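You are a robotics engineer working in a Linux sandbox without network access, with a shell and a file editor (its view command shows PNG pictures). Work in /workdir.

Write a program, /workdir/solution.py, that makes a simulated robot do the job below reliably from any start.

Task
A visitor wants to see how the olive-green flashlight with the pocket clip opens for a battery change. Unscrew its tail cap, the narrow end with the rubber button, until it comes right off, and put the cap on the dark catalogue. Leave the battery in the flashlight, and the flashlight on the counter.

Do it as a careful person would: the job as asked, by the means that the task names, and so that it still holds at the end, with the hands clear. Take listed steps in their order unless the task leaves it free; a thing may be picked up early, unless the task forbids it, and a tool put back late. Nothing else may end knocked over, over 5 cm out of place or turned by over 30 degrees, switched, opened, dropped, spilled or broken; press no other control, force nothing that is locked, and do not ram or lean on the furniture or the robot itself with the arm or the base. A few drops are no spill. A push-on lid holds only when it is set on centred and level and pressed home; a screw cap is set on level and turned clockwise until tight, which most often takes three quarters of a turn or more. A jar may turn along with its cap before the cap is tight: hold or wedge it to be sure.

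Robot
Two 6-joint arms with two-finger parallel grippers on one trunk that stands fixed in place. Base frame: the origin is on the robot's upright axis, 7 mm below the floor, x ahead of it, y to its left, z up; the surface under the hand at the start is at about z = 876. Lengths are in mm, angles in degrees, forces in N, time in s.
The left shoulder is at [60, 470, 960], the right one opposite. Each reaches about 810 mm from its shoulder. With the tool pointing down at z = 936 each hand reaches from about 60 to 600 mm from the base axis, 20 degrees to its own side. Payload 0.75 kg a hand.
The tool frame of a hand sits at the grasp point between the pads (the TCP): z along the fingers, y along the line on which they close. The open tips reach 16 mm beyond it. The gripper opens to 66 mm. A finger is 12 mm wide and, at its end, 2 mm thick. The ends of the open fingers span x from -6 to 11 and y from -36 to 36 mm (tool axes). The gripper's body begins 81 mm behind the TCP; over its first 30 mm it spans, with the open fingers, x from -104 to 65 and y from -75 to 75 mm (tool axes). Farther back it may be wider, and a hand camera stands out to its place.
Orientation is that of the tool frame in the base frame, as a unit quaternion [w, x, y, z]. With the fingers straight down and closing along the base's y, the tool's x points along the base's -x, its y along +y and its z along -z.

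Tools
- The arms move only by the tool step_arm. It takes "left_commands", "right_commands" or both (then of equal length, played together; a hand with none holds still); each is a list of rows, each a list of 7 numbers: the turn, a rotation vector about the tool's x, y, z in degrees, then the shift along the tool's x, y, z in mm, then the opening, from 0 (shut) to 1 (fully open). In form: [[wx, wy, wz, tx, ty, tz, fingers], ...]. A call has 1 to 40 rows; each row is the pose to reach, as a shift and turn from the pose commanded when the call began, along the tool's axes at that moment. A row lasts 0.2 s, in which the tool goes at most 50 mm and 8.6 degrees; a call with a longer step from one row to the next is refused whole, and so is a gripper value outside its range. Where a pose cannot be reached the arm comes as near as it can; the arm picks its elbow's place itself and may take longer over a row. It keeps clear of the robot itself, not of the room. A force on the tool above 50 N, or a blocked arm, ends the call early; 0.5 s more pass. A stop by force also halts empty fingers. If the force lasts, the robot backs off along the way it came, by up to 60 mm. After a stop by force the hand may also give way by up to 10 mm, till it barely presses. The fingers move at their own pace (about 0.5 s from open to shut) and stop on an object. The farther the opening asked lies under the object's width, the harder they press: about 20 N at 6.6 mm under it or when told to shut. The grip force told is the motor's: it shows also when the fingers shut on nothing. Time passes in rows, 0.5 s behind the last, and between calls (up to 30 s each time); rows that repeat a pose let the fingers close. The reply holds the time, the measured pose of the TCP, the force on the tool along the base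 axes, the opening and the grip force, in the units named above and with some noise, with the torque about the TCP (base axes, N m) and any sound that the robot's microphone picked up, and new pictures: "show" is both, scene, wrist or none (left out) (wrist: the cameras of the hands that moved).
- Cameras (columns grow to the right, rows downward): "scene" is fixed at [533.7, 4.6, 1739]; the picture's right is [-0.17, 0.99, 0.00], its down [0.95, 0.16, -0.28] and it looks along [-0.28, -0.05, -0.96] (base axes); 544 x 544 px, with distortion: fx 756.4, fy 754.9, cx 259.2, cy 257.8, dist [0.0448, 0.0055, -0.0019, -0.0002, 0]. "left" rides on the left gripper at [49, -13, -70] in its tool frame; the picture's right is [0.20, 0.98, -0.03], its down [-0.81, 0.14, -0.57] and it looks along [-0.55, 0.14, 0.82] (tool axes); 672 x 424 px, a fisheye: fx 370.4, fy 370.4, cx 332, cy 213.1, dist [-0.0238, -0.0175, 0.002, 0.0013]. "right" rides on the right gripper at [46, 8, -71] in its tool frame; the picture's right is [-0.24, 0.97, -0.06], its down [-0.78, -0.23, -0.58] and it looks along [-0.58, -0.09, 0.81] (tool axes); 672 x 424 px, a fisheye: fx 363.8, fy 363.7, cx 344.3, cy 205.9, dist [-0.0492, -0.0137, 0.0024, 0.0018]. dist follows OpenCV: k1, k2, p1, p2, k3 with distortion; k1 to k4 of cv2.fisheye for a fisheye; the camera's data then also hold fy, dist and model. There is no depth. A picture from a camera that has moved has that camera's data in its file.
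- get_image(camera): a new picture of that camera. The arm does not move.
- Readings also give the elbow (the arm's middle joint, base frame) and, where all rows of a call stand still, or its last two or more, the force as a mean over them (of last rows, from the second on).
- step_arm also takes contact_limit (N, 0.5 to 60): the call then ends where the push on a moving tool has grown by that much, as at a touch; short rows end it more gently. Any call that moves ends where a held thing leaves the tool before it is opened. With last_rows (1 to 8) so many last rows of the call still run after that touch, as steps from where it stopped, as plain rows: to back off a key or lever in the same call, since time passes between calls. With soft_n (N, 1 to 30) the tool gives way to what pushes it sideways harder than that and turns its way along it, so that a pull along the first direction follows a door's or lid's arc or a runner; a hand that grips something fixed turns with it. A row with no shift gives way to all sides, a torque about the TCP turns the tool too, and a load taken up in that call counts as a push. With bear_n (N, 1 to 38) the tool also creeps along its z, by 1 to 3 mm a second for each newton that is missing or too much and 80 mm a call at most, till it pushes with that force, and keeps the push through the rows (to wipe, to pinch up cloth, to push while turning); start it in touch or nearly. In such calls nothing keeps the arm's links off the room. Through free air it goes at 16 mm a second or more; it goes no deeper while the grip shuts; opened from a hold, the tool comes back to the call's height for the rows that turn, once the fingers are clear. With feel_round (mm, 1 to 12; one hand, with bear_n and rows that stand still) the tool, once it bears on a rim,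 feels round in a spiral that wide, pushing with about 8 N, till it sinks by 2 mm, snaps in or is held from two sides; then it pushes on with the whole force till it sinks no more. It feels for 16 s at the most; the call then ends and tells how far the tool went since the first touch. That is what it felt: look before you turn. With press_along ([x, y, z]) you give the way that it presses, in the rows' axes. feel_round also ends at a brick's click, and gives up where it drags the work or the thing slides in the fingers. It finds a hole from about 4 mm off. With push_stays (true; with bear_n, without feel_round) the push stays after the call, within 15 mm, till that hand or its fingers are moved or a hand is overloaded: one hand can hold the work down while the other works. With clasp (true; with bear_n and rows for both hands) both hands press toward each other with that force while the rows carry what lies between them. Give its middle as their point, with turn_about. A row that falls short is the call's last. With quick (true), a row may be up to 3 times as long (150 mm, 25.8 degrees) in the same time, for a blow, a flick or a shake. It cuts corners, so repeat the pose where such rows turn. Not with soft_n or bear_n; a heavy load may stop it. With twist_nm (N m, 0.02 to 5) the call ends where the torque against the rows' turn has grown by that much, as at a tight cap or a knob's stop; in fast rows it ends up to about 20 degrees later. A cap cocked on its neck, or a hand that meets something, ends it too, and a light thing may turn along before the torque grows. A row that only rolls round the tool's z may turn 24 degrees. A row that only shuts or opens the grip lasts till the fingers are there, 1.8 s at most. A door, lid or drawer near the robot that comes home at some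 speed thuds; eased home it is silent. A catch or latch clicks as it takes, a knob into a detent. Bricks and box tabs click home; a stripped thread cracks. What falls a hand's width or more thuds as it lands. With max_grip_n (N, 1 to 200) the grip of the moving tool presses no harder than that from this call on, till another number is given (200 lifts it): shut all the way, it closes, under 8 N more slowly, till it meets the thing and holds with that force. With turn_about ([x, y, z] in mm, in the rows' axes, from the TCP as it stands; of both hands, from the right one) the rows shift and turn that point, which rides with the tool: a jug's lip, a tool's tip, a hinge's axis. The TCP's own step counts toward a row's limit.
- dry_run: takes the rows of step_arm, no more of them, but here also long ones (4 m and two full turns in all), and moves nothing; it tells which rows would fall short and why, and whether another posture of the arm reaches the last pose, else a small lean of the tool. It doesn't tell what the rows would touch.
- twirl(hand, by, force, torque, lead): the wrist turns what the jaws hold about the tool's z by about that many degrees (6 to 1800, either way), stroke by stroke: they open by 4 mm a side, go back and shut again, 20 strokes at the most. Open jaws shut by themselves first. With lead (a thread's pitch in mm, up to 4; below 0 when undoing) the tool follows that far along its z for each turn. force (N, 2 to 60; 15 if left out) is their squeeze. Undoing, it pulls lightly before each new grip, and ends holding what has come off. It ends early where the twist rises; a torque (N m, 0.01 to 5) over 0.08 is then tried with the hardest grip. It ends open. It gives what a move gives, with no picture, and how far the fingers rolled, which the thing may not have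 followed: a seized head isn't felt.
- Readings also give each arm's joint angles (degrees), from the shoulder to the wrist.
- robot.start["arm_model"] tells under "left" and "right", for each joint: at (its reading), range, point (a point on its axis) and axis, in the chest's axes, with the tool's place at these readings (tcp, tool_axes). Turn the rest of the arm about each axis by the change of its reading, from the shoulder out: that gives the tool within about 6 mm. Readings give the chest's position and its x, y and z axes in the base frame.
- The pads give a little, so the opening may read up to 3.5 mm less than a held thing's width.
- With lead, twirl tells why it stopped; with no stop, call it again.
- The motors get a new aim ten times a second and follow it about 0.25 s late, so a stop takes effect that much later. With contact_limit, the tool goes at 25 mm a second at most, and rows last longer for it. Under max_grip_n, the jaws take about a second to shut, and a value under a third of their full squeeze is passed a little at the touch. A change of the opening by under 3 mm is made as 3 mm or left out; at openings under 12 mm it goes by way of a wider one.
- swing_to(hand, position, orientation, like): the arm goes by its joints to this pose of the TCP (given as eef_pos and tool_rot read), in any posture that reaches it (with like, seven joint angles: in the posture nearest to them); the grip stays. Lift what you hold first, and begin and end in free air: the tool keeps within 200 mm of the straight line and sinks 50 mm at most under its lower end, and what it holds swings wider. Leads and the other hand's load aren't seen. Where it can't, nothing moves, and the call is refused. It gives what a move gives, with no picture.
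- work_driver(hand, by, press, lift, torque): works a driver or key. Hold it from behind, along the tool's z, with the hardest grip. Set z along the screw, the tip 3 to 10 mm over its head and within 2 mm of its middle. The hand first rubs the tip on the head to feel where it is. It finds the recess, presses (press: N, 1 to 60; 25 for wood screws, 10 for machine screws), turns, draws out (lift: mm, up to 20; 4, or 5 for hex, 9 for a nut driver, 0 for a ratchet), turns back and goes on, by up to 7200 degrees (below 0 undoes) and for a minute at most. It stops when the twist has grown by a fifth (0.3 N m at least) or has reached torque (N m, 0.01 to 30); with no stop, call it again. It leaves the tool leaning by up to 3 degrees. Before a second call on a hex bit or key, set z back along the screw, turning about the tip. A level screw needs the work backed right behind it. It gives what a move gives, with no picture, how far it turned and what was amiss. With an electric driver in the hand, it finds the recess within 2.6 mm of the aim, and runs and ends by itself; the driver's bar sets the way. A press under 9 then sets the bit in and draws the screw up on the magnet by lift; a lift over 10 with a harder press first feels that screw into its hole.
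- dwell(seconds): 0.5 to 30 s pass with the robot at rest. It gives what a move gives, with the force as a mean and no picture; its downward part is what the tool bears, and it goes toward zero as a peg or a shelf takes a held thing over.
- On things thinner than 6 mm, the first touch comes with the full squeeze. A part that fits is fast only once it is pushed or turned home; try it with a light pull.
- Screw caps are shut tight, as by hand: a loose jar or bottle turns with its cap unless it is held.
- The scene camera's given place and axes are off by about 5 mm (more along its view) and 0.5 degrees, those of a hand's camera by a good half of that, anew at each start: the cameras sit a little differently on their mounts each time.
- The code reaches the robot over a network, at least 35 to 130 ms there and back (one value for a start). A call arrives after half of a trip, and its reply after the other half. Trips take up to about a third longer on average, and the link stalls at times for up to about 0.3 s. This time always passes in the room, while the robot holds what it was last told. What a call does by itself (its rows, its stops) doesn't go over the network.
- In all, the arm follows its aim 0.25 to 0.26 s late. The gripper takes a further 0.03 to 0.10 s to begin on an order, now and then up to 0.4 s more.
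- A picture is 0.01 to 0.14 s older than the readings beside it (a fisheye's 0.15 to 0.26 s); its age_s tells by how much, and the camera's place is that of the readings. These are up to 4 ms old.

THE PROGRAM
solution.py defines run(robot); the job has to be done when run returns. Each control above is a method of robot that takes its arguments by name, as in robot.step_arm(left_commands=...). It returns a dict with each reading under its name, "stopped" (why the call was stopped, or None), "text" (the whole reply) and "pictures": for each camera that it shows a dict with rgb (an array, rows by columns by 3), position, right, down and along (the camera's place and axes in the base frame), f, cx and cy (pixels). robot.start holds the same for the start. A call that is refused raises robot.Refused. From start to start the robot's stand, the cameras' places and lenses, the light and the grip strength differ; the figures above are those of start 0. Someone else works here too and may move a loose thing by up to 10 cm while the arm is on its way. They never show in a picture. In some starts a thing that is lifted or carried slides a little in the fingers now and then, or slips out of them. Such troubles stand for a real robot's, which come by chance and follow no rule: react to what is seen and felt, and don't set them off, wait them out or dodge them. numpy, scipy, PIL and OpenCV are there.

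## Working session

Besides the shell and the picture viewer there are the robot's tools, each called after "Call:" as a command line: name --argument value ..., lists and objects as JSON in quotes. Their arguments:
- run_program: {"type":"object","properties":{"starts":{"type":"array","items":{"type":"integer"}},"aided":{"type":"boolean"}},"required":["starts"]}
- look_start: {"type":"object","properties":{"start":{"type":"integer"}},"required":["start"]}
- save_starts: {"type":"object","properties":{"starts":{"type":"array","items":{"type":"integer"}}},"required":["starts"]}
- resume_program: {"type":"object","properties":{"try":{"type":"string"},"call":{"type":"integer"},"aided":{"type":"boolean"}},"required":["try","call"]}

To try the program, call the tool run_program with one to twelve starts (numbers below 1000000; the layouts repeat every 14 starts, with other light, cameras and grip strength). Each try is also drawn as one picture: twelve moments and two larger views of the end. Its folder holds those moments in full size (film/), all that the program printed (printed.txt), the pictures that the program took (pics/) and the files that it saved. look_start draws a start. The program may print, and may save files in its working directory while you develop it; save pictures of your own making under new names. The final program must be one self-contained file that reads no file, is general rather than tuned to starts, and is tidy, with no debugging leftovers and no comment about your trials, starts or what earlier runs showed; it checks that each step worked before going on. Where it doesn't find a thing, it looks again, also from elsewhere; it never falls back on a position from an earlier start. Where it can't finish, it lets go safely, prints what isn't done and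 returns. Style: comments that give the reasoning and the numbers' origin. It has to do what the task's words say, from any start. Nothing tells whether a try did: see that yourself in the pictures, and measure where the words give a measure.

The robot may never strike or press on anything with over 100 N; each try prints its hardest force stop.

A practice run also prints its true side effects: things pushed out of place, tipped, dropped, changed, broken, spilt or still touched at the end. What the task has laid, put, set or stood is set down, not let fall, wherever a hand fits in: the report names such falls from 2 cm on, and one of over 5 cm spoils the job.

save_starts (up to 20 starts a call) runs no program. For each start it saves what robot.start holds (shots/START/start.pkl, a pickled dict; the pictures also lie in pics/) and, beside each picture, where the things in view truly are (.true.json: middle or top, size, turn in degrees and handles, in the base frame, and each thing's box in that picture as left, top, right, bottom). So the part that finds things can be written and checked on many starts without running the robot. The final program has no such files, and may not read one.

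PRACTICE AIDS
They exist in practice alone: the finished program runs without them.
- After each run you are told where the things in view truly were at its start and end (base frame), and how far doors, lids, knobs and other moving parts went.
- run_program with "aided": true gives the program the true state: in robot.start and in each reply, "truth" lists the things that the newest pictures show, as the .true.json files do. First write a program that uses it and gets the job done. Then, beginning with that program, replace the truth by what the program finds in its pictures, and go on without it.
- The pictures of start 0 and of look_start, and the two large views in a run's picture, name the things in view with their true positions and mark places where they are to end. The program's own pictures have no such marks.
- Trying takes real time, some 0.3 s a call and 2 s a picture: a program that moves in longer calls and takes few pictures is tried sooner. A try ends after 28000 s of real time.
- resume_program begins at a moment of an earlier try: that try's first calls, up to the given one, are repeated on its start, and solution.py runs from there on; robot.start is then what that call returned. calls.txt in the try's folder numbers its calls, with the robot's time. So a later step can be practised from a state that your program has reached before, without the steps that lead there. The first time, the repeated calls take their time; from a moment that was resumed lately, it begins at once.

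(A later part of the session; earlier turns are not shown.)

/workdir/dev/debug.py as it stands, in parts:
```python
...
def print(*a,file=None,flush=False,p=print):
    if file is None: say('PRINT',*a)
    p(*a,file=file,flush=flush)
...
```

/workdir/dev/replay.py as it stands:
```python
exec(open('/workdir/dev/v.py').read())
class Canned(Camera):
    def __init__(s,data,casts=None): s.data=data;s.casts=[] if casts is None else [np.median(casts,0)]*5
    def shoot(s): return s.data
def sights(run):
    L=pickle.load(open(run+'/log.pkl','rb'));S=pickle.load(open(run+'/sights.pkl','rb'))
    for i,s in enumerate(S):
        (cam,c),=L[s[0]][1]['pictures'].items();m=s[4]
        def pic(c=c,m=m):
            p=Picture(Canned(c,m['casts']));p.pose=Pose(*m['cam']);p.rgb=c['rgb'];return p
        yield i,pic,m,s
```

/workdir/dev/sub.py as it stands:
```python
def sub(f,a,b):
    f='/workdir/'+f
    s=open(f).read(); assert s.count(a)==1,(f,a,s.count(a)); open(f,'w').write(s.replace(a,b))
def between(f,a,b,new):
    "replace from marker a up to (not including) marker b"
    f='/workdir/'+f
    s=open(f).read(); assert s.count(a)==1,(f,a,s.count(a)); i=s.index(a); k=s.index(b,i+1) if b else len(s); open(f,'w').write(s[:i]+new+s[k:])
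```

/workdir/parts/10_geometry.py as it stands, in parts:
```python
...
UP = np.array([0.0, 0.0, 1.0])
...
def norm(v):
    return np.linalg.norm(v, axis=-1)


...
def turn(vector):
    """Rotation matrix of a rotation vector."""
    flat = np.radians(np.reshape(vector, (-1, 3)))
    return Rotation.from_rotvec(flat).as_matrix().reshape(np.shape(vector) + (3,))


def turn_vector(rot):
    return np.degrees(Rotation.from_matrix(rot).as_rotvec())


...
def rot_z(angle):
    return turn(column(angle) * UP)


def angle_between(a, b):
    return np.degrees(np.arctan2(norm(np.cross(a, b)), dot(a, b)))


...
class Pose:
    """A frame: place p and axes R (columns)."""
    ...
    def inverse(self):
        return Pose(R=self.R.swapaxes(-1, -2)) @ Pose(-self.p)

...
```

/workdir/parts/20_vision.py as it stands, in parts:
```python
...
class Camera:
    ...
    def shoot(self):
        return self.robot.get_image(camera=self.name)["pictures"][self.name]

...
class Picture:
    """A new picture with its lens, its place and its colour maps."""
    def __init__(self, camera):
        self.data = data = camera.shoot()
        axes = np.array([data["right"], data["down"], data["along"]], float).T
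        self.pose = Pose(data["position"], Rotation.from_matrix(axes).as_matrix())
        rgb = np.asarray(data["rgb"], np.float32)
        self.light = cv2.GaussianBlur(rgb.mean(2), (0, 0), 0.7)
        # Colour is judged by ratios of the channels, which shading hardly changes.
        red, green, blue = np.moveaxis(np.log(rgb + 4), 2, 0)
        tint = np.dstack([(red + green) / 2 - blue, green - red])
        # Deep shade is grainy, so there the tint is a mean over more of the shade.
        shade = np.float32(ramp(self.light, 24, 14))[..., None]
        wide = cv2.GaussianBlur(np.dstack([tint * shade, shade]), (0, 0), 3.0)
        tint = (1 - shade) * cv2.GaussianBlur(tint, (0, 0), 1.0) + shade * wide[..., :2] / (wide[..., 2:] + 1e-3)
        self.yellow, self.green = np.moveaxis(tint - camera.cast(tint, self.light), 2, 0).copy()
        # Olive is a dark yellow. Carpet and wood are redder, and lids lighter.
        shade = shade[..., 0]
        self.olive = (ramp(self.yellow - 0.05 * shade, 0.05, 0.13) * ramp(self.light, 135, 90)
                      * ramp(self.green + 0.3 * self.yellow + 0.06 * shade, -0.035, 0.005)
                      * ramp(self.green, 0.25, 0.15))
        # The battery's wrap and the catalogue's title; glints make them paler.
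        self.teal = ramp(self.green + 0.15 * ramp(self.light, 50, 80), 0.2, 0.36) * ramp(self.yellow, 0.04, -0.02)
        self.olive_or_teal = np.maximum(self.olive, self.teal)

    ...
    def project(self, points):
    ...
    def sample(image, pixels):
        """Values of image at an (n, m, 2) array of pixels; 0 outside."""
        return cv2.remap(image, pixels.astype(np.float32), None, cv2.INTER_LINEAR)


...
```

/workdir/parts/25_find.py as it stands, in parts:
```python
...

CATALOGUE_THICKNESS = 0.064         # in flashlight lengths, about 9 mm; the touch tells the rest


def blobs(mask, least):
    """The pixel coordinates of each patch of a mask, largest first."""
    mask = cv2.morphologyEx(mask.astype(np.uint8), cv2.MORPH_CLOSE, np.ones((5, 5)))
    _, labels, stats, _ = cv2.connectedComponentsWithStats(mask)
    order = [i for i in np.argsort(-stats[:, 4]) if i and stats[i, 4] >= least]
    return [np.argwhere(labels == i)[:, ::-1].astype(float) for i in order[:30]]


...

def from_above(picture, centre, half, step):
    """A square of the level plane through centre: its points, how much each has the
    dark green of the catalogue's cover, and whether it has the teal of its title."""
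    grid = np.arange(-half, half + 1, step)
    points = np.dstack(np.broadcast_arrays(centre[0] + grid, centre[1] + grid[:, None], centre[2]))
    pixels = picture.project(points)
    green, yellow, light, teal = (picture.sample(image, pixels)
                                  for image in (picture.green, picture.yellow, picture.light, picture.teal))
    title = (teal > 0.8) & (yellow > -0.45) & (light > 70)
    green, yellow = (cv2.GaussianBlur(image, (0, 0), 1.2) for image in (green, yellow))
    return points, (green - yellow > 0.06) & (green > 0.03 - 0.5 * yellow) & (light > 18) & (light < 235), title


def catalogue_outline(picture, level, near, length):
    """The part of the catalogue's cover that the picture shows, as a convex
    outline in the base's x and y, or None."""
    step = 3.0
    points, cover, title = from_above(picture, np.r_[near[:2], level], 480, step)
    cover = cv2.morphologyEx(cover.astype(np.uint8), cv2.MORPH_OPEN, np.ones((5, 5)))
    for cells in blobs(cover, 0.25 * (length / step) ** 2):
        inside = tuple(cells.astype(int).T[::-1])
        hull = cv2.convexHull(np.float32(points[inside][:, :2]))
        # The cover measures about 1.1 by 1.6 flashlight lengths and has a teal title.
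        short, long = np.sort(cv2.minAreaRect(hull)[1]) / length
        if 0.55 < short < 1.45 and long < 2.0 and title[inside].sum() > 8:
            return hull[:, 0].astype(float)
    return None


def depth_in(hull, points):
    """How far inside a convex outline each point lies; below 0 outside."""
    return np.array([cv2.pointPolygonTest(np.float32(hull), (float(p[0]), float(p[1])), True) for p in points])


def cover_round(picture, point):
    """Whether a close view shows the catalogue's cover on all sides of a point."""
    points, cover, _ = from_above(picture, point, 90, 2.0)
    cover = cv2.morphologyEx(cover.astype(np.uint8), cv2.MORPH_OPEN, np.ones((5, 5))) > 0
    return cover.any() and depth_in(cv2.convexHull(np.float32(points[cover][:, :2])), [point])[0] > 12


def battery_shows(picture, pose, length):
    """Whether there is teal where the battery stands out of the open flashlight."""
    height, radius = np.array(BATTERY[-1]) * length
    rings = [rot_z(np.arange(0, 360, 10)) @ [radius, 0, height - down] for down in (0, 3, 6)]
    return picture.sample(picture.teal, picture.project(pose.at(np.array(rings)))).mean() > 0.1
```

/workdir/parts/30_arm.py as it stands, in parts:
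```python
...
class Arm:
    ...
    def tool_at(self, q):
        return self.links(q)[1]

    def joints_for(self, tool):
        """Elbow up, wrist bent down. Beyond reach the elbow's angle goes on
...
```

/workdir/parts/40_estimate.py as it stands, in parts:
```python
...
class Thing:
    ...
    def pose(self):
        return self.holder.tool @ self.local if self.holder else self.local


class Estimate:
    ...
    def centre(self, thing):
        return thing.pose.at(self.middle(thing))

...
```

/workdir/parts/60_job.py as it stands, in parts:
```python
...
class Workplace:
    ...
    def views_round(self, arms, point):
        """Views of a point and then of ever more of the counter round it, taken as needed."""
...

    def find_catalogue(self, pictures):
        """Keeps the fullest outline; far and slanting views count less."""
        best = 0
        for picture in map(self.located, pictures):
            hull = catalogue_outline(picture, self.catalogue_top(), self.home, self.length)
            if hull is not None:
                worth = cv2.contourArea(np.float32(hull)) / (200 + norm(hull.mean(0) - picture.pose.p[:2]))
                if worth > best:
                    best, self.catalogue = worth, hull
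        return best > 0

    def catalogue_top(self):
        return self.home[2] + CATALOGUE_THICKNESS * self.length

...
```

View /workdir/dev/m1.png

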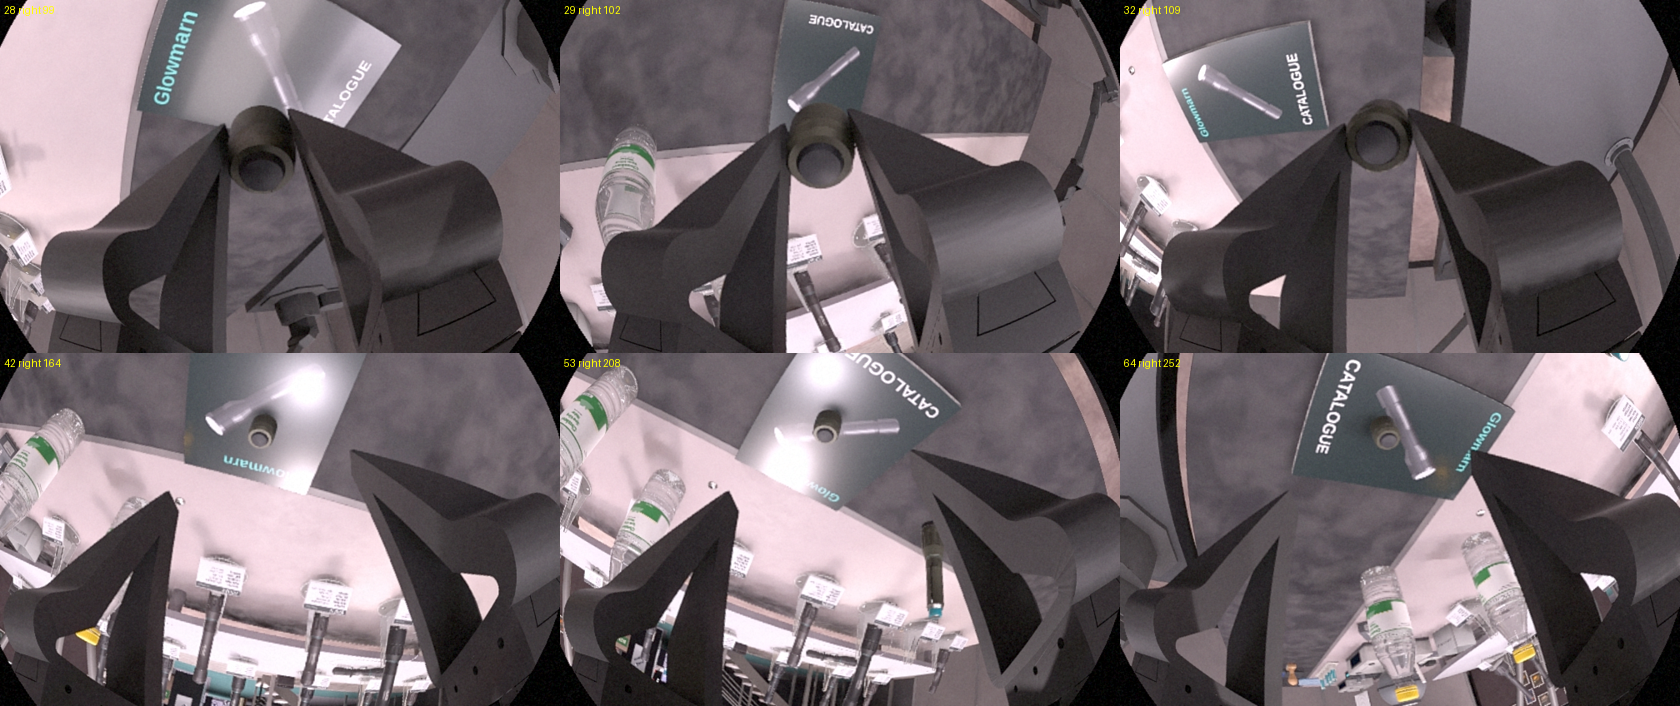

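View /workdir/dev/m0.png

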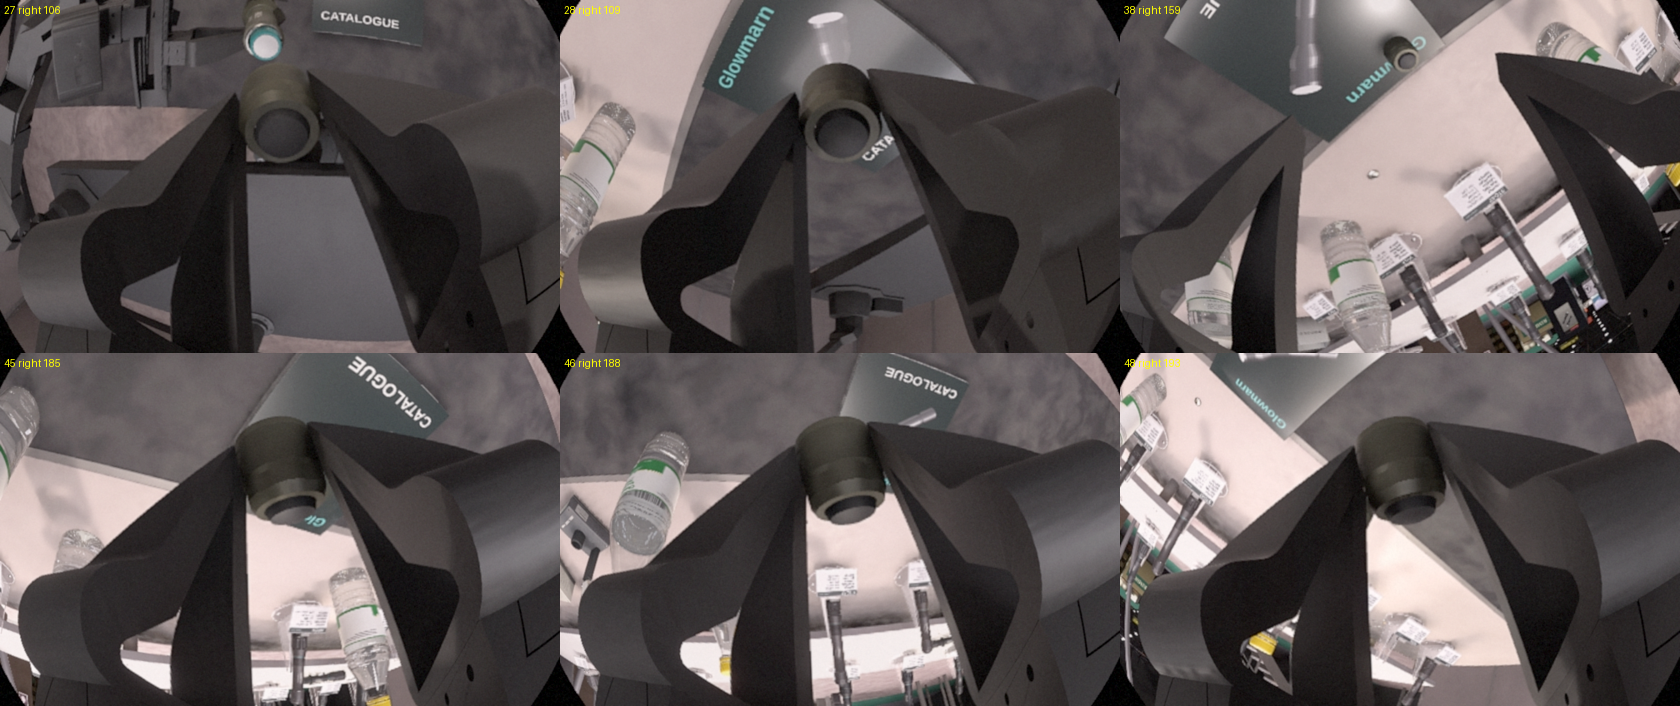

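```bash
cd /workdir && cat dev/v.py | head -30; cat dev/mont.py; cat > dev/cat_data.py <<'E'
"""Collects relocated overviews of aided runs -> dev/cat/<run>.pkl"""
exec(open('/workdir/dev/replay.py').read())
import re,os
from scipy.optimize import least_squares
os.makedirs('/workdir/dev/cat',exist_ok=True)
class A(Arm):
    def __init__(s,side): s.side=side;s.sign=1 if side=='right' else -1;s.shoulder=np.array([60,-470*s.sign,960.])
MOUNT=Pose([48,0,-70],np.array([[0,1,0],[-.82,0,-.572],[-.572,0,.82]]).T)
def raw(c): return Pose(c['position'],Rotation.from_matrix(np.array([c['right'],c['down'],c['along']],float).T).as_matrix())
for run in sys.argv[1:]:
    L=pickle.load(open(run+'/log.pkl','rb'));S=pickle.load(open(run+'/sights.pkl','rb'))
    steps=[(int(m[1]),m[2]) for m in re.finditer(r'^\[(\d+) \d+s\] ([A-Z_]+)$',open(run+'/dbg.txt').read(),re.M)]
    def loc(side,c,x):
        a=A(side);q=a.joints_for(raw(c)@MOUNT.inverse())
        return a.tool_at(q+x[:6])@(a.tool_at(q).inverse()@raw(c))@Pose(x[6:9],turn(x[9:]))
    X={};casts={}
    for side in('left','right'):
        ss=[(L[s[0]][1]['pictures'][side],Pose(*s[4]['cam']),s[4]) for s in S if side in L[s[0]][1]['pictures']]
        ss=ss[-14:] if len(ss)>14 else ss[-2:]
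        casts[side]=ss[-1][2]['casts']
        def f(x): return np.concatenate([x/([1,1,1,3,1.5,3]+[3]*3+[.35]*3)]+[np.r_[(d:=p.inverse()@loc(side,c,x)).p,turn_vector(d.R)*5] for c,p,_ in ss])
        X[side]=least_squares(f,np.zeros(12)).x
    out=[];cat=[t for l in L for t in l[1]['truth'] if t['name']=='bound catalogue'][0]
    b=[t for l in L for t in l[1]['truth'] if t['name']=='slim clip flashlight'][0]
    for i,(n,d,_) in enumerate(L):
        n=int(n);k=max(j for j,s in enumerate(steps) if s[0]<n);st=steps[k][1]
        if st not in('SURVEY','CONFIRM','LAY_CAP') and not (st=='SEARCH' and n-steps[k][0]<=3): continue
        if st=='LAY_CAP' and n==steps[k+1][0]: st='LAND'
        if st=='SEARCH': st=[s[1] for s in steps[:k] if s[1]!='SEARCH'][-1]
        (cam,c),=d['pictures'].items();p=loc(cam,c,X[cam]) if cam in X else raw(c)
        out.append(dict(i=i,step=st,cam=cam,data=c,pose=(p.p,p.R),casts=casts.get(cam)))
    length=S[-1][4]['length']
    pickle.dump(dict(pics=out,cat=cat,home=np.r_[b['centre'][:2],b['foot_top_z'][0]],length=length),open('/workdir/dev/cat/'+run.split('start')[1]+'.pkl','wb'))
    print(run[5:],len(out),np.round(np.array(cat['size'])/length,2),end=' | ')
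E
python dev/cat_data.py runs/024* runs/025* runs/026*
```

```text
import sys,glob,pickle,json,time; sys.path.insert(0,'/workdir/dev')
from mont import mont,Image
for _f in sorted(glob.glob('/workdir/parts/[1-8]*.py')): exec(compile(open(_f).read(),_f,'exec'))
np.set_printoptions(precision=1,suppress=True,linewidth=170)
def truth(d,name):
    for t in d['truth']:
        if t['name']==name: return t
def draw(pic,pose,L,profile=None,crop=True,size=260,olive=False):
    profile=profile or WHOLE
    im=(255*(pic.rgb/255.)**0.55).astype(np.uint8)
    if olive: im=np.dstack([(pic.olive*255).astype(np.uint8)]*3)
    pts,n=outline(pic,pose,L,profile);px=pic.project(pose.at(pts))
    if crop and len(px):
        c=(px.min(0)+px.max(0))/2;h=(px.max(0)-px.min(0)).max()/2+14;k=size/(2*h)
        im=cv2.warpAffine(im,np.array([[k,0,-(c[0]-h)*k],[0,k,-(c[1]-h)*k]]),(size,size));px=(px-c+h)*k
    im=im.copy()
    for u in px: cv2.circle(im,tuple(int(round(x)) for x in u),1,(255,0,0),-1)
    return Image.fromarray(im)
import pickle,numpy as np,sys
from PIL import Image,ImageDraw
def mont(ims,cols,out,labels=None):
    w=max(i.size[0] for i in ims);h=max(i.size[1] for i in ims)
    rows=(len(ims)+cols-1)//cols
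    M=Image.new('RGB',(w*cols,h*rows))
    for k,i in enumerate(ims):
        M.paste(i,((k%cols)*w,(k//cols)*h))
        if labels: ImageDraw.Draw(M).text(((k%cols)*w+4,(k//cols)*h+4),str(labels[k]),fill=(255,255,0))
    M.save(out)
if __name__=='__main__':
    for n,ss in enumerate([range(0,6),range(6,12),range(12,18)]):
        ims=[Image.fromarray(pickle.load(open(f'shots/{s}/start.pkl','rb'))['pictures']['scene']['rgb']) for s in ss]
        mont(ims,3,f'dev/m{n}.png',list(ss))
024_start1 15 [1.  1.5 0.1] | 024_start10 15 [1.1 1.5 0.1] | 024_start2 18 [1.1 1.6 0.1] | 024_start3 15 [1.1 1.6 0.1] | 024_start5 22 [1.1 1.5 0.1] | 025_start1000 15 [1.1 1.6 0.1] | 025_start1001 15 [1.  1.5 0.1] | 025_start1002 17 [1.1 1.6 0.1] | 025_start1003 15 [1.1 1.5 0.1] | 025_start1004 18 [1.1 1.5 0.1] | 025_start1005 18 [1.1 1.6 0.1] | 025_start1006 17 [1.  1.4 0.1] | 025_start1007 15 [1.  1.6 0.1] | 025_start1008 18 [1.  1.4 0.1] | 025_start1009 15 [1.  1.5 0.1] | 025_start1011 16 [1.1 1.6 0.1] | 025_start1012 16 [1.  1.6 0.1] | 026_start2002 29 [1.  1.4 0.1] | 026_start2003 15 [1.  1.5 0.1] | 026_start2004 17 [1.1 1.6 0.1] | 026_start2005 15 [1.1 1.6 0.1] | 026_start2006 15 [1.  1.6 0.1] | 026_start2007 17 [1.1 1.5 0.1] | 026_start2008 17 [1.1 1.6 0.1] | 026_start2009 15 [1.  1.5 0.1] | 026_start2010 17 [1.1 1.6 0.1] | 026_start2011 19 [1.1 1.5 0.1] | 026_start2014 23 [1.  1.4 0.1] | 026_start2015 18 [1.  1.6 0.1] | 
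```

```bash
cd /workdir && python - <<'E'
exec(open('dev/sub.py').read())
F='parts/25_find.py'
between(F,'def from_above(','def depth_in(','''def from_above(picture, centre, half, step):
    """A square of the level plane through centre: its points, whether each has the
    dark green of the catalogue's cover, and whether it has the teal of its title."""
    grid = np.arange(-half, half + 1, step)
    points = np.dstack(np.broadcast_arrays(centre[0] + grid, centre[1] + grid[:, None], centre[2]))
    pixels = picture.project(points)
    green, yellow, light, teal = (picture.sample(image, pixels)
                                  for image in (picture.green, picture.yellow, picture.light, picture.teal))
    title = (teal > 0.8) & (yellow > -0.45) & (light > 70)
    green, yellow = (cv2.GaussianBlur(image, (0, 0), 1.2) for image in (green, yellow))
    cover = (green - yellow > 0.06) & (green > 0.03 - 0.5 * yellow) & (yellow < 0.05) & (light > 18) & (light < 235)
    return points, cv2.morphologyEx(cover.astype(np.uint8), cv2.MORPH_OPEN, np.ones((5, 5))) > 0, title


def convex(points):
    return cv2.convexHull(np.float32(points[:, :2]))[:, 0].astype(float)


def area_of(hull):
    return cv2.contourArea(np.float32(hull))


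def could_be_cover(hull, length):
    """The cover measures up to 1.15 by 1.65 flashlight lengths; views disagree by 0.15 more."""
    return np.all(np.sort(cv2.minAreaRect(np.float32(hull))[1]) < np.array([1.3, 1.8]) * length)


def cover_patches(picture, level, length):
    """Convex outlines, in the base's x and y, of what may be parts of the catalogue's
    cover, each with whether it holds the title. Flat views are too inexact to use."""
    step, below = 3.0, np.r_[picture.pose.p[:2], level]
    points, cover, title = from_above(picture, below, 600, step)
    for cells in blobs(cover, 0.05 * (length / step) ** 2):
        inside = tuple(cells.astype(int).T[::-1])
        hull = convex(points[inside])
        if could_be_cover(hull, length) and angle_between(picture.pose.p - points[inside].mean(0), UP) < 50:
            yield hull, title[inside].sum() > 8


''')
sub(F,'''    cover = cv2.morphologyEx(cover.astype(np.uint8), cv2.MORPH_OPEN, np.ones((5, 5))) > 0
    return cover.any() and depth_in(cv2.convexHull(np.float32(points[cover][:, :2])), [point])[0] > 12''',
'''    return cover.any() and depth_in(convex(points[cover]), [point])[0] > 12''')
E
cat > dev/t_cat.py <<'E'
exec(open('/workdir/dev/replay.py').read())
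def load(n):
    D=pickle.load(open(f'/workdir/dev/cat/{n}.pkl','rb'));c=D['cat']
    D['rect']=(np.array([[1,1,0],[-1,1,0],[-1,-1,0],[1,-1,0]])*c['size']/2@rot_z(c['yaw']).T+c['centre'])[:,:2]
    for e in D['pics']:
        p=Picture(Canned(e['data'],e['casts']));p.pose=Pose(*e['pose']);p.rgb=e['data']['rgb'];p.step=e['step'];p.i=e['i'];p.cam=e['cam'];e['p']=p
    return D
ALL=sorted(int(f.split('/')[-1][:-4]) for f in glob.glob('/workdir/dev/cat/*.pkl'))
if __name__=='__main__':
  rows=[]
  for n in ALL:
    D=load(n);L=D['length']
    for e in D['pics']:
        for h,t in cover_patches(e['p'],D['home'][2]+0.064*L,L):
            rows.append((n,e['i'],e['cam'],e['step'],t,area_of(h)/L**2,-depth_in(D['rect'],h).min(),depth_in(D['rect'],[h.mean(0)])[0],norm(h.mean(0)-D['home'][:2]),min(cv2.minAreaRect(np.float32(h))[1])/L))
  pickle.dump(rows,open('/tmp/rows.pkl','wb'))
  true=[r for r in rows if r[7]>0];false=[r for r in rows if r[7]<=0]
  print(len(true),len(false),'over',np.percentile([r[6] for r in true],[50,75,90,97,100]))
  f=lambda r:' '.join(f'{x:.2f}' if isinstance(x,float) and abs(x)<3 else f'{x:.0f}' if isinstance(x,float) else str(x) for x in r)
  print('true, far over:');[print(' ',f(r)) for r in true if r[6]>22]
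  print('false titled:');[print(' ',f(r)) for r in false if r[4] and r[5]>0.15]
E
python dev/t_cat.py
```

```text
440 281 over [ 5.1  9.  13.6 19.6 50. ]
true, far over:
  1007 2 left SURVEY True 1.22 34 30 123 0.79
  1007 3 left SURVEY True 1.80 33 64 163 1.14
  1009 2 left SURVEY True 1.58 34 52 190 1.09
  1009 3 left SURVEY True 1.62 38 43 202 1.09
  2003 2 left SURVEY True 1.39 50 22 131 1.01
  2003 3 left SURVEY True 1.41 45 24 132 1.01
  2009 2 left SURVEY True 1.48 23 44 150 1.03
  2015 2 left SURVEY True 1.12 36 20 113 0.75
  2015 3 left SURVEY True 1.73 36 55 146 1.12
false titled:
  1 4 right SURVEY True 0.28 948 -908 1150 0.46
  1 4 right SURVEY True 0.41 1039 -1002 1242 0.59
  1 4 right SURVEY True 0.20 776 -698 945 0.18
  1 4 right SURVEY True 0.22 913 -853 1094 0.39
  1 5 right SURVEY True 0.35 898 -807 1048 0.35
  3 4 right SURVEY True 0.34 1006 -911 1201 0.36
  10 4 right SURVEY True 0.89 1054 -986 1235 0.98
  10 4 right SURVEY True 0.61 920 -865 1118 0.77
  10 4 right SURVEY True 0.22 750 -659 912 0.20
  10 4 right SURVEY True 0.32 871 -794 1045 0.34
  10 5 right SURVEY True 0.21 875 -822 1073 0.29
  10 5 right SURVEY True 0.20 901 -852 1104 0.33
  1000 4 right SURVEY True 1.56 1320 -1233 1500 1.26
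  1000 4 right SURVEY True 0.20 1049 -986 1259 0.31
  1000 5 right SURVEY True 0.19 871 -791 1061 0.18
  1000 5 right SURVEY True 0.29 1037 -979 1254 0.60
  1000 6 right SURVEY True 0.19 870 -781 1051 0.18
  1000 8 scene SURVEY True 0.22 856 -766 1037 0.21
  1001 4 right SURVEY True 0.62 1039 -989 1225 0.77
  1001 4 right SURVEY True 0.20 767 -699 940 0.19
  1001 4 right SURVEY True 0.18 835 -792 1029 0.33
  1004 4 right SURVEY True 0.80 1047 -987 1237 0.91
  1004 4 right SURVEY True 0.60 920 -865 1117 0.70
  1004 4 right SURVEY True 0.28 753 -679 933 0.27
  1004 4 right SURVEY True 0.20 876 -820 1071 0.37
  1004 5 right SURVEY True 0.17 700 -652 905 0.25
  1005 4 right SURVEY True 0.20 771 -694 936 0.19
  1005 4 right SURVEY True 0.15 925 -882 1122 0.25
  1005 4 right SURVEY True 0.20 902 -857 1096 0.36
  1006 4 right SURVEY True 0.36 949 -906 1147 0.57
  1006 4 right SURVEY True 0.31 937 -845 1084 0.33
  1007 4 right SURVEY True 0.31 903 -817 1050 0.34
  1007 4 right SURVEY True 0.20 754 -686 921 0.20
  1008 4 right SURVEY True 0.26 898 -822 1071 0.27
  1009 4 right SURVEY True 0.25 770 -697 947 0.24
  1011 4 right SURVEY True 0.36 1013 -919 1211 0.38
  1011 4 right SURVEY True 0.16 851 -778 1069 0.17
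  2002 4 right SURVEY True 0.29 898 -823 1071 0.30
  2002 4 right SURVEY True 0.15 917 -873 1124 0.28
  2003 1 left SURVEY True 0.72 54 -30 82 0.57
  2003 4 right SURVEY True 0.56 932 -891 1133 0.69
  2003 4 right SURVEY True 0.55 1036 -988 1228 0.71
  2003 4 right SURVEY True 0.22 771 -698 946 0.21
  2003 4 right SURVEY True 0.18 889 -840 1080 0.34
  2003 5 right SURVEY True 0.21 726 -673 922 0.31
  2005 4 right SURVEY True 0.36 993 -907 1197 0.39
  2008 6 right SURVEY True 1.49 1323 -1216 1483 1.27
  2008 7 right SURVEY True 0.21 867 -781 1052 0.19
  2008 8 right SURVEY True 0.20 863 -783 1053 0.19
  2008 9 right SURVEY True 0.20 854 -778 1048 0.19
  2009 1 left SURVEY True 0.51 25 -3 115 0.41
  2009 4 right SURVEY True 0.63 1041 -990 1227 0.78
  2009 4 right SURVEY True 0.23 767 -684 926 0.21
  2009 4 right SURVEY True 0.17 881 -830 1068 0.32
  2014 4 right SURVEY True 0.28 775 -703 949 0.38
  2014 4 right SURVEY True 0.30 924 -840 1079 0.32
  2015 4 right SURVEY True 0.19 912 -867 1101 0.36
```

```bash
cd /workdir && python - <<'E'
import pickle
rows=pickle.load(open('/tmp/rows.pkl','rb'))
f=lambda r:' '.join(f'{x:.2f}' if isinstance(x,float) and abs(x)<3 else f'{x:.0f}' if isinstance(x,float) else str(x) for x in r)
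for r in rows:
    if r[7]<=0 and r[8]<650: print(f(r))
E
```

```text
1 0 left SURVEY False 0.05 586 -562 548 0.23
1 1 left SURVEY False 0.15 536 -494 513 0.27
1 1 left SURVEY False 0.09 671 -636 623 0.23
1 1 left SURVEY False 0.08 514 -487 483 0.27
1 2 left SURVEY False 0.76 403 -333 520 0.93
1 2 left SURVEY False 0.67 539 -485 525 0.91
1 2 left SURVEY False 0.06 446 -419 440 0.27
1 3 left SURVEY False 0.41 494 -417 321 0.49
1 3 left SURVEY False 0.26 496 -431 516 0.34
1 3 left SURVEY False 0.20 605 -571 634 0.45
1 3 left SURVEY False 0.07 577 -557 564 0.25
1 3 left SURVEY False 0.07 580 -565 592 0.21
1 4 right SURVEY False 0.21 107 -69 311 0.43
1 5 right SURVEY False 0.09 309 -283 382 0.25
1 5 right SURVEY False 0.06 113 -93 332 0.20
1 8 scene SURVEY False 0.80 559 -496 534 0.80
1 8 scene SURVEY False 0.36 226 -180 353 0.55
1 8 scene SURVEY False 0.31 270 -223 320 0.50
1 9 right CONFIRM False 0.06 224 -210 295 0.23
2 10 scene SURVEY False 0.27 499 -457 603 0.41
2 10 scene SURVEY False 0.14 379 -347 509 0.37
2 40 left CHECK True 0.05 172 -150 114 0.25
3 2 left SURVEY False 0.05 301 -284 180 0.24
3 6 right SURVEY False 0.09 340 -317 457 0.21
5 7 right SURVEY False 0.06 382 -359 293 0.24
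10 6 right SURVEY False 0.70 588 -505 607 0.61
10 7 right SURVEY False 0.24 513 -480 636 0.41
10 7 right SURVEY False 0.19 346 -312 381 0.37
10 7 right SURVEY False 0.24 541 -502 574 0.42
10 7 right SURVEY False 0.05 380 -364 440 0.16
10 8 scene SURVEY False 0.14 175 -153 257 0.37
10 8 scene SURVEY False 0.13 312 -277 294 0.28
10 9 right CONFIRM False 0.07 250 -226 335 0.28
10 9 right CONFIRM False 0.06 197 -177 259 0.21
1000 0 left SURVEY False 0.16 352 -326 230 0.37
1000 8 scene SURVEY False 0.14 218 -184 385 0.31
1000 37 left CHECK True 0.08 182 -160 122 0.27
1001 8 scene SURVEY False 0.06 183 -158 281 0.19
1003 2 left SURVEY False 0.15 539 -500 533 0.32
1003 3 left SURVEY False 0.07 454 -426 487 0.29
1003 3 left SURVEY False 0.05 499 -478 523 0.23
1004 8 scene SURVEY False 1.02 389 -323 445 0.91
1004 8 scene SURVEY False 0.19 155 -129 321 0.42
1004 8 scene SURVEY False 0.09 180 -152 264 0.33
1005 1 left SURVEY False 0.26 13 -1.25 111 0.20
1005 8 scene SURVEY False 0.09 186 -161 308 0.29
1005 8 scene SURVEY False 0.06 285 -266 333 0.27
1006 6 right SURVEY False 0.72 497 -383 504 0.70
1006 6 right SURVEY False 0.08 488 -453 496 0.18
1006 7 right SURVEY False 0.22 504 -460 596 0.33
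1006 7 right SURVEY False 0.19 379 -347 520 0.42
1006 7 right SURVEY False 0.13 593 -542 639 0.18
1006 7 right SURVEY False 0.08 554 -526 567 0.19
1006 9 right CONFIRM False 0.16 276 -254 365 0.42
1006 39 right CHECK True 0.05 188 -168 102 0.24
1008 2 left SURVEY False 0.11 503 -483 648 0.19
1008 3 left SURVEY False 0.96 773 -679 574 0.93
1008 3 left SURVEY False 0.07 461 -439 441 0.27
1008 3 left SURVEY False 0.06 320 -303 433 0.25
1008 3 left SURVEY False 0.06 234 -211 336 0.23
1008 7 right SURVEY False 0.08 505 -477 471 0.27
1008 40 right CHECK True 0.04 213 -196 105 0.23
1009 4 right SURVEY False 0.11 100 -85 325 0.32
1009 5 right SURVEY False 0.06 132 -114 353 0.20
1009 6 right SURVEY False 0.09 437 -403 454 0.23
1009 6 right SURVEY False 0.07 149 -131 370 0.29
1009 6 right SURVEY False 0.09 403 -373 615 0.24
1009 6 right SURVEY False 0.06 328 -304 548 0.27
1009 7 right SURVEY False 0.07 452 -436 612 0.21
1009 8 scene SURVEY False 0.34 316 -276 331 0.61
1009 8 scene SURVEY False 0.35 214 -164 322 0.54
1009 9 right CONFIRM False 0.07 185 -157 310 0.23
1009 9 right CONFIRM False 0.06 216 -199 303 0.20
2002 3 left SURVEY False 0.05 435 -418 319 0.21
2002 8 scene SURVEY False 0.08 444 -417 479 0.22
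2002 8 scene SURVEY False 0.06 255 -238 263 0.23
2003 1 left SURVEY True 0.72 54 -30 82 0.57
2003 4 right SURVEY False 0.17 113 -77 317 0.37
2003 5 right SURVEY False 0.09 122 -102 342 0.30
2003 6 right SURVEY False 0.14 149 -123 362 0.39
2003 7 right SURVEY False 0.14 171 -147 388 0.38
2003 8 scene SURVEY False 0.31 274 -240 303 0.55
2003 8 scene SURVEY False 0.27 207 -161 315 0.48
2003 8 scene SURVEY False 0.08 292 -270 406 0.25
2003 9 right CONFIRM False 0.06 201 -185 283 0.18
2003 37 right CHECK True 0.05 217 -198 98 0.23
2004 1 left SURVEY False 0.13 498 -463 370 0.30
2004 39 left CHECK True 0.05 187 -168 126 0.23
2008 1 left SURVEY False 0.27 337 -298 222 0.46
2008 2 left SURVEY False 0.06 350 -321 225 0.25
2008 3 left SURVEY False 0.44 661 -604 550 0.46
2008 4 left SURVEY False 0.10 240 -209 112 0.23
2009 1 left SURVEY True 0.51 25 -3 115 0.41
2009 3 left SURVEY False 0.06 197 -181 207 0.28
2009 5 right SURVEY False 0.07 241 -223 491 0.25
2009 6 right SURVEY False 0.05 211 -190 439 0.23
2009 8 scene SURVEY False 0.24 315 -278 309 0.46
2009 8 scene SURVEY False 0.20 191 -153 283 0.46
2011 41 right CHECK True 0.06 156 -137 121 0.22
2014 1 left SURVEY False 0.13 219 -182 276 0.32
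2014 2 left SURVEY False 0.10 365 -349 527 0.25
2014 3 left SURVEY False 0.43 684 -638 545 0.61
2014 3 left SURVEY False 0.06 622 -598 503 0.22
2014 3 left SURVEY False 0.06 741 -716 625 0.19
2014 7 right SURVEY False 0.08 256 -237 476 0.26
2014 8 scene SURVEY False 0.17 407 -379 398 0.47
2014 8 scene SURVEY False 0.11 252 -226 308 0.29
2014 8 scene SURVEY False 0.05 419 -409 576 0.13
2014 46 right LAY_CAP False 0.41 320 -257 498 0.59
2015 2 left SURVEY False 0.32 447 -395 514 0.61
2015 2 left SURVEY False 0.38 569 -520 569 0.66
2015 3 left SURVEY False 0.91 644 -567 633 0.87
2015 6 right SURVEY False 0.35 437 -379 615 0.50
```

```bash
cd /workdir && python - <<'E'
exec(open('dev/sub.py').read())
F='parts/25_find.py';J='parts/60_job.py';P='parts/50_plan.py';V='parts/20_vision.py'
between(F,'def area_of(','def cover_round(','''def depth_in(hull, points):
    """How far inside a convex outline each point lies; below 0 outside, or with no outline."""
    return np.array([-np.inf if hull is None else
                     cv2.pointPolygonTest(np.float32(hull), (float(p[0]), float(p[1])), True) for p in points])


def cover_share(hull, length):
    """An outline's area, in catalogue covers."""
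    return 0 if hull is None else cv2.contourArea(np.float32(hull)) / np.prod(COVER * length)


def could_be_cover(hull, length):
    """Sizes vary, and views disagree, by up to a quarter of a flashlight's length."""
    return np.all(np.sort(cv2.minAreaRect(np.float32(hull))[1]) < (COVER + 0.25) * length)


def catalogue_outline(pictures, near, length, known):
    """The catalogue's convex outline in the base's x and y, on the level of near, or
    None. Glare and fingers hide parts of it, so pictures are added till it is whole.
    A part that doesn't fit with those before it was seen at another time, and ends that."""
    step, outline = 3.0, None
    for picture in pictures:
        points, cover, title = from_above(picture, near, 480, step)
        for cells in blobs(cover, 0.05 * (length / step) ** 2):
            inside = tuple(cells.astype(int).T[::-1])
            part, middle = convex(points[inside]), points[inside].mean(0)
            # Shadows may be as bluish as the cover, and the battery is as teal as the title.
            titled = title[inside].sum() > 8 and cover_share(part, length) > 0.2
            expected = max(depth_in(hull, [middle])[0] for hull in (known, outline)) > 0
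            if (titled or expected) and could_be_cover(part, length) and angle_between(picture.pose.p - middle, UP) < 55:
                joined = part if outline is None else convex(np.r_[outline, part])
                if not could_be_cover(joined, length):
                    return outline
                outline = joined
        if cover_share(outline, length) > MOST:
            break
    return outline


''')
sub(F,'''CATALOGUE_THICKNESS = 0.064         # in flashlight lengths, about 9 mm; the touch tells the rest
''','''COVER = np.array([1.06, 1.55])      # the catalogue's sides, in flashlight lengths
CATALOGUE_THICKNESS = 0.064         # likewise, about 9 mm; the touch tells the rest
MOST = 0.8                          # this much of the cover tells its middle within 2 cm
''')
sub(V,"        self.data = data = camera.shoot()\n","        self.camera = camera\n        self.data = data = camera.shoot()\n")
between(J,'    def find_catalogue(','    def catalogue_top(','''    def trace_catalogue(self, arm, since=0):
        """Draws its outline anew. The arm's own and newest pictures count first."""
        pictures = sorted(self.overviews[since:][::-1], key=lambda picture: picture.camera is not arm.camera)
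        outline = catalogue_outline(map(self.located, pictures), np.r_[self.home[:2], self.catalogue_top()],
                                    self.length, self.catalogue)
        if outline is not None:
            self.catalogue = outline
        return outline

    def catalogue_views(self, arms):
        return self.views_round(arms, self.home if self.catalogue is None else np.r_[self.catalogue.mean(0), self.home[2]])

''')
E
cat > dev/t_cat2.py <<'E'
import sys;sys.argv=sys.argv[:1];__name__='x'
exec(open('/workdir/dev/t_cat.py').read())
for n in ALL:
    D=load(n);L=D['length'];P=[e['p'] for e in D['pics']];near=D['home']+UP*0.064*L
    worker=[p.cam for p in P if p.step=='LAY_CAP'][0];known=None;out=[]
    def tr(ps,known): return catalogue_outline(sorted(ps[::-1],key=lambda p:p.cam!=worker),near,L,known)
    def d(h): return 'None' if h is None else f"{cover_share(h,L):.2f}/{-depth_in(D['rect'],h).min():.0f}"
    for k,p in enumerate(P):
        if p.step in('SURVEY','CONFIRM'): continue
        one=tr([p],known)
        h=tr([q for q in P[:k+1] if q.step!='LAND'],known);known=h if h is not None else known
        out.append(f'{p.step[:3].lower()} {d(one)}>{d(h)}')
    print(n,' | '.join(out))
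E
python dev/t_cat2.py
```

```text
1 fet 0.81/6>0.81/6 | lay 0.72/9>0.94/9 | lan 0.59/7>0.94/9 | che 0.38/5>0.94/9 | che 0.85/10>0.85/10
2 fet None>0.82/20 | lay 0.68/4>0.91/14 | lay 0.82/15>0.82/15 | lan 0.83/17>0.82/15 | che 0.53/17>0.83/17 | che 0.83/18>0.83/18
3 fet None>1.09/16 | lay 0.88/4>0.88/4 | lan None>0.88/4 | che 1.00/12>1.00/12 | che 0.98/4>0.98/4
5 fet 1.02/4>1.02/4 | lay 0.39/1>1.02/4 | lay 0.74/5>0.84/5 | lay 0.75/4>0.88/5 | lay 0.34/1>0.91/4 | lay 0.14/5>0.93/5 | lay 0.65/3>0.85/5 | lan 0.68/-0>0.85/5 | che 0.65/3>0.88/3 | che 0.94/5>0.94/5
10 fet 0.91/8>0.91/8 | lay 0.82/4>0.82/4 | lan 0.46/2>0.82/4 | che None>0.82/4 | che 0.97/2>0.97/2
1000 fet 0.85/7>0.85/7 | lay 0.84/4>0.84/4 | lan 0.79/6>0.84/4 | che 0.67/10>1.03/10 | che 0.79/7>0.91/10
1001 fet None>0.86/6 | lay 0.23/1>0.88/6 | lan 0.25/3>0.88/6 | che 0.14/-3>0.88/6 | che 0.47/3>0.90/3
1002 fet 1.05/5>1.05/5 | lay 0.46/3>1.06/5 | lan 0.49/-2>1.06/5 | che 0.30/3>1.08/5 | che 0.52/8>1.10/8
1003 fet 1.04/5>1.04/5 | lay 0.38/-0>1.04/5 | lan 0.42/-2>1.04/5 | che 0.81/7>0.81/7 | che 0.75/10>0.86/10
1004 fet 0.79/6>1.10/6 | lay 0.73/4>0.86/6 | lay 0.65/7>1.06/7 | lay 0.15/8>0.92/8 | lay 0.53/2>1.08/8 | lan 0.42/8>1.08/8 | che None>1.08/8 | che 0.94/9>0.94/9
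1005 fet 0.70/3>0.99/3 | lay 0.51/-0>0.82/3 | lan 0.24/-2>0.82/3 | lay 0.29/0>0.82/3 | lay 0.68/0>0.84/0 | lan 0.49/2>0.84/0 | che 0.30/-1>0.84/0 | che 0.82/2>0.82/2
1006 fet 0.72/6>0.88/7 | lay 0.52/9>0.81/9 | lay 0.57/4>0.88/9 | lay 0.28/7>0.88/9 | lan 0.37/3>0.88/9 | che 0.66/4>0.85/7 | che 0.54/4>0.86/7
1007 fet 0.66/8>1.05/9 | lay 0.70/8>0.86/8 | lan 0.34/9>0.86/8 | che 0.77/3>0.97/8 | che 0.65/8>0.84/8
1008 fet None>0.87/5 | lay 0.44/5>0.89/5 | lan 0.23/2>0.89/5 | lay 0.41/5>0.89/5 | lay 0.53/4>0.89/5 | lan 0.39/4>0.89/5 | che None>0.89/5 | che 0.54/8>0.93/8
1009 fet 0.24/-4>0.82/3 | lay 0.41/6>0.84/6 | lan 0.04/-34>0.84/6 | che 0.09/-10>0.84/6 | che 0.57/3>0.84/6
1011 fet None>1.08/13 | lay 0.61/7>0.98/9 | lay 0.85/8>0.85/8 | lan None>0.85/8 | che 1.04/18>1.04/18 | che 0.72/5>1.13/18
1012 fet None>1.00/10 | lay 0.25/4>1.05/10 | lay 0.70/7>0.81/7 | lan 0.45/19>0.81/7 | che 0.24/8>0.91/8 | che 0.73/7>0.91/8
2002 fet 0.88/8>0.88/8 | lay 0.44/5>0.88/8 | lay 0.71/2>0.89/5 | lay 0.08/2>0.86/2 | lay 0.14/0>0.89/2 | lay 0.81/2>0.81/2 | lan 0.41/4>0.81/2 | che 0.66/6>0.92/6 | che 0.56/9>0.94/9 | fet 0.53/6>0.94/9 | lay 0.67/6>0.85/9 | lan 0.64/6>0.85/9 | che None>0.85/9 | che 0.46/-0>0.83/6 | fet 0.44/3>0.86/6 | lay 0.59/8>0.91/8 | lan 0.50/8>0.91/8 | che 0.78/15>0.95/15 | che 0.91/10>0.91/10
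2003 fet 0.64/4>0.88/4 | lay 0.71/4>0.85/4 | lan 0.26/0>0.85/4 | che 0.14/-4>0.85/4 | che 0.54/5>0.86/5
2004 fet None>0.94/16 | lay 0.95/10>0.95/10 | lan 0.76/9>0.95/10 | che 0.79/15>1.04/15 | che 1.05/16>1.05/16
2005 fet 0.79/9>1.08/11 | lay 0.61/6>1.10/9 | lan None>1.10/9 | che 1.08/14>1.08/14 | che 1.04/8>1.04/8
2006 fet None>0.94/11 | lay 0.67/11>1.07/11 | lan 0.34/13>1.07/11 | che 0.56/9>0.89/11 | che 0.40/11>0.90/11
2007 fet 1.00/4>1.00/4 | lay 0.85/3>0.85/3 | lan 0.44/-1>0.85/3 | che 0.88/5>0.88/5 | che 0.80/7>1.04/7
2008 fet 0.91/4>0.91/4 | lay 0.89/1>0.89/1 | lan 0.87/4>0.89/1 | che 0.44/7>1.02/7 | che 0.97/10>0.97/10
2009 fet 0.83/4>0.83/4 | lay 0.60/3>0.83/4 | lan 0.62/3>0.83/4 | che None>0.83/4 | che 0.71/2>0.85/3
2010 fet 0.94/8>0.94/8 | lay None>0.94/8 | lan 0.56/8>0.94/8 | che 0.63/7>0.98/8 | che 0.76/12>0.90/12
2011 fet 1.00/5>1.00/5 | lay 0.58/2>1.00/5 | lay 0.43/4>1.01/5 | lay 0.47/5>1.01/5 | lan 0.54/7>1.01/5 | che 0.35/4>0.84/5 | che 0.40/6>0.84/6
2014 fet 0.66/5>0.87/5 | lay 0.72/5>0.82/5 | lan 0.17/4>0.82/5 | che 0.59/5>0.82/5 | che 0.44/5>0.81/5 | fet 0.44/3>0.82/5 | lay 0.27/8>0.84/8 | lay 0.36/8>0.84/8 | lay None>0.84/8 | lay 0.29/5>0.85/8 | lan 0.12/7>0.85/8 | che None>0.85/8 | che 0.43/3>0.86/8
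2015 fet 0.82/7>0.82/7 | lay 0.63/7>0.91/7 | lay 0.61/1>0.91/7 | lay 0.08/5>0.93/7 | lay 0.46/3>0.88/5 | lan 0.36/1>0.88/5 | che None>0.88/5 | che 0.46/3>0.91/5
```

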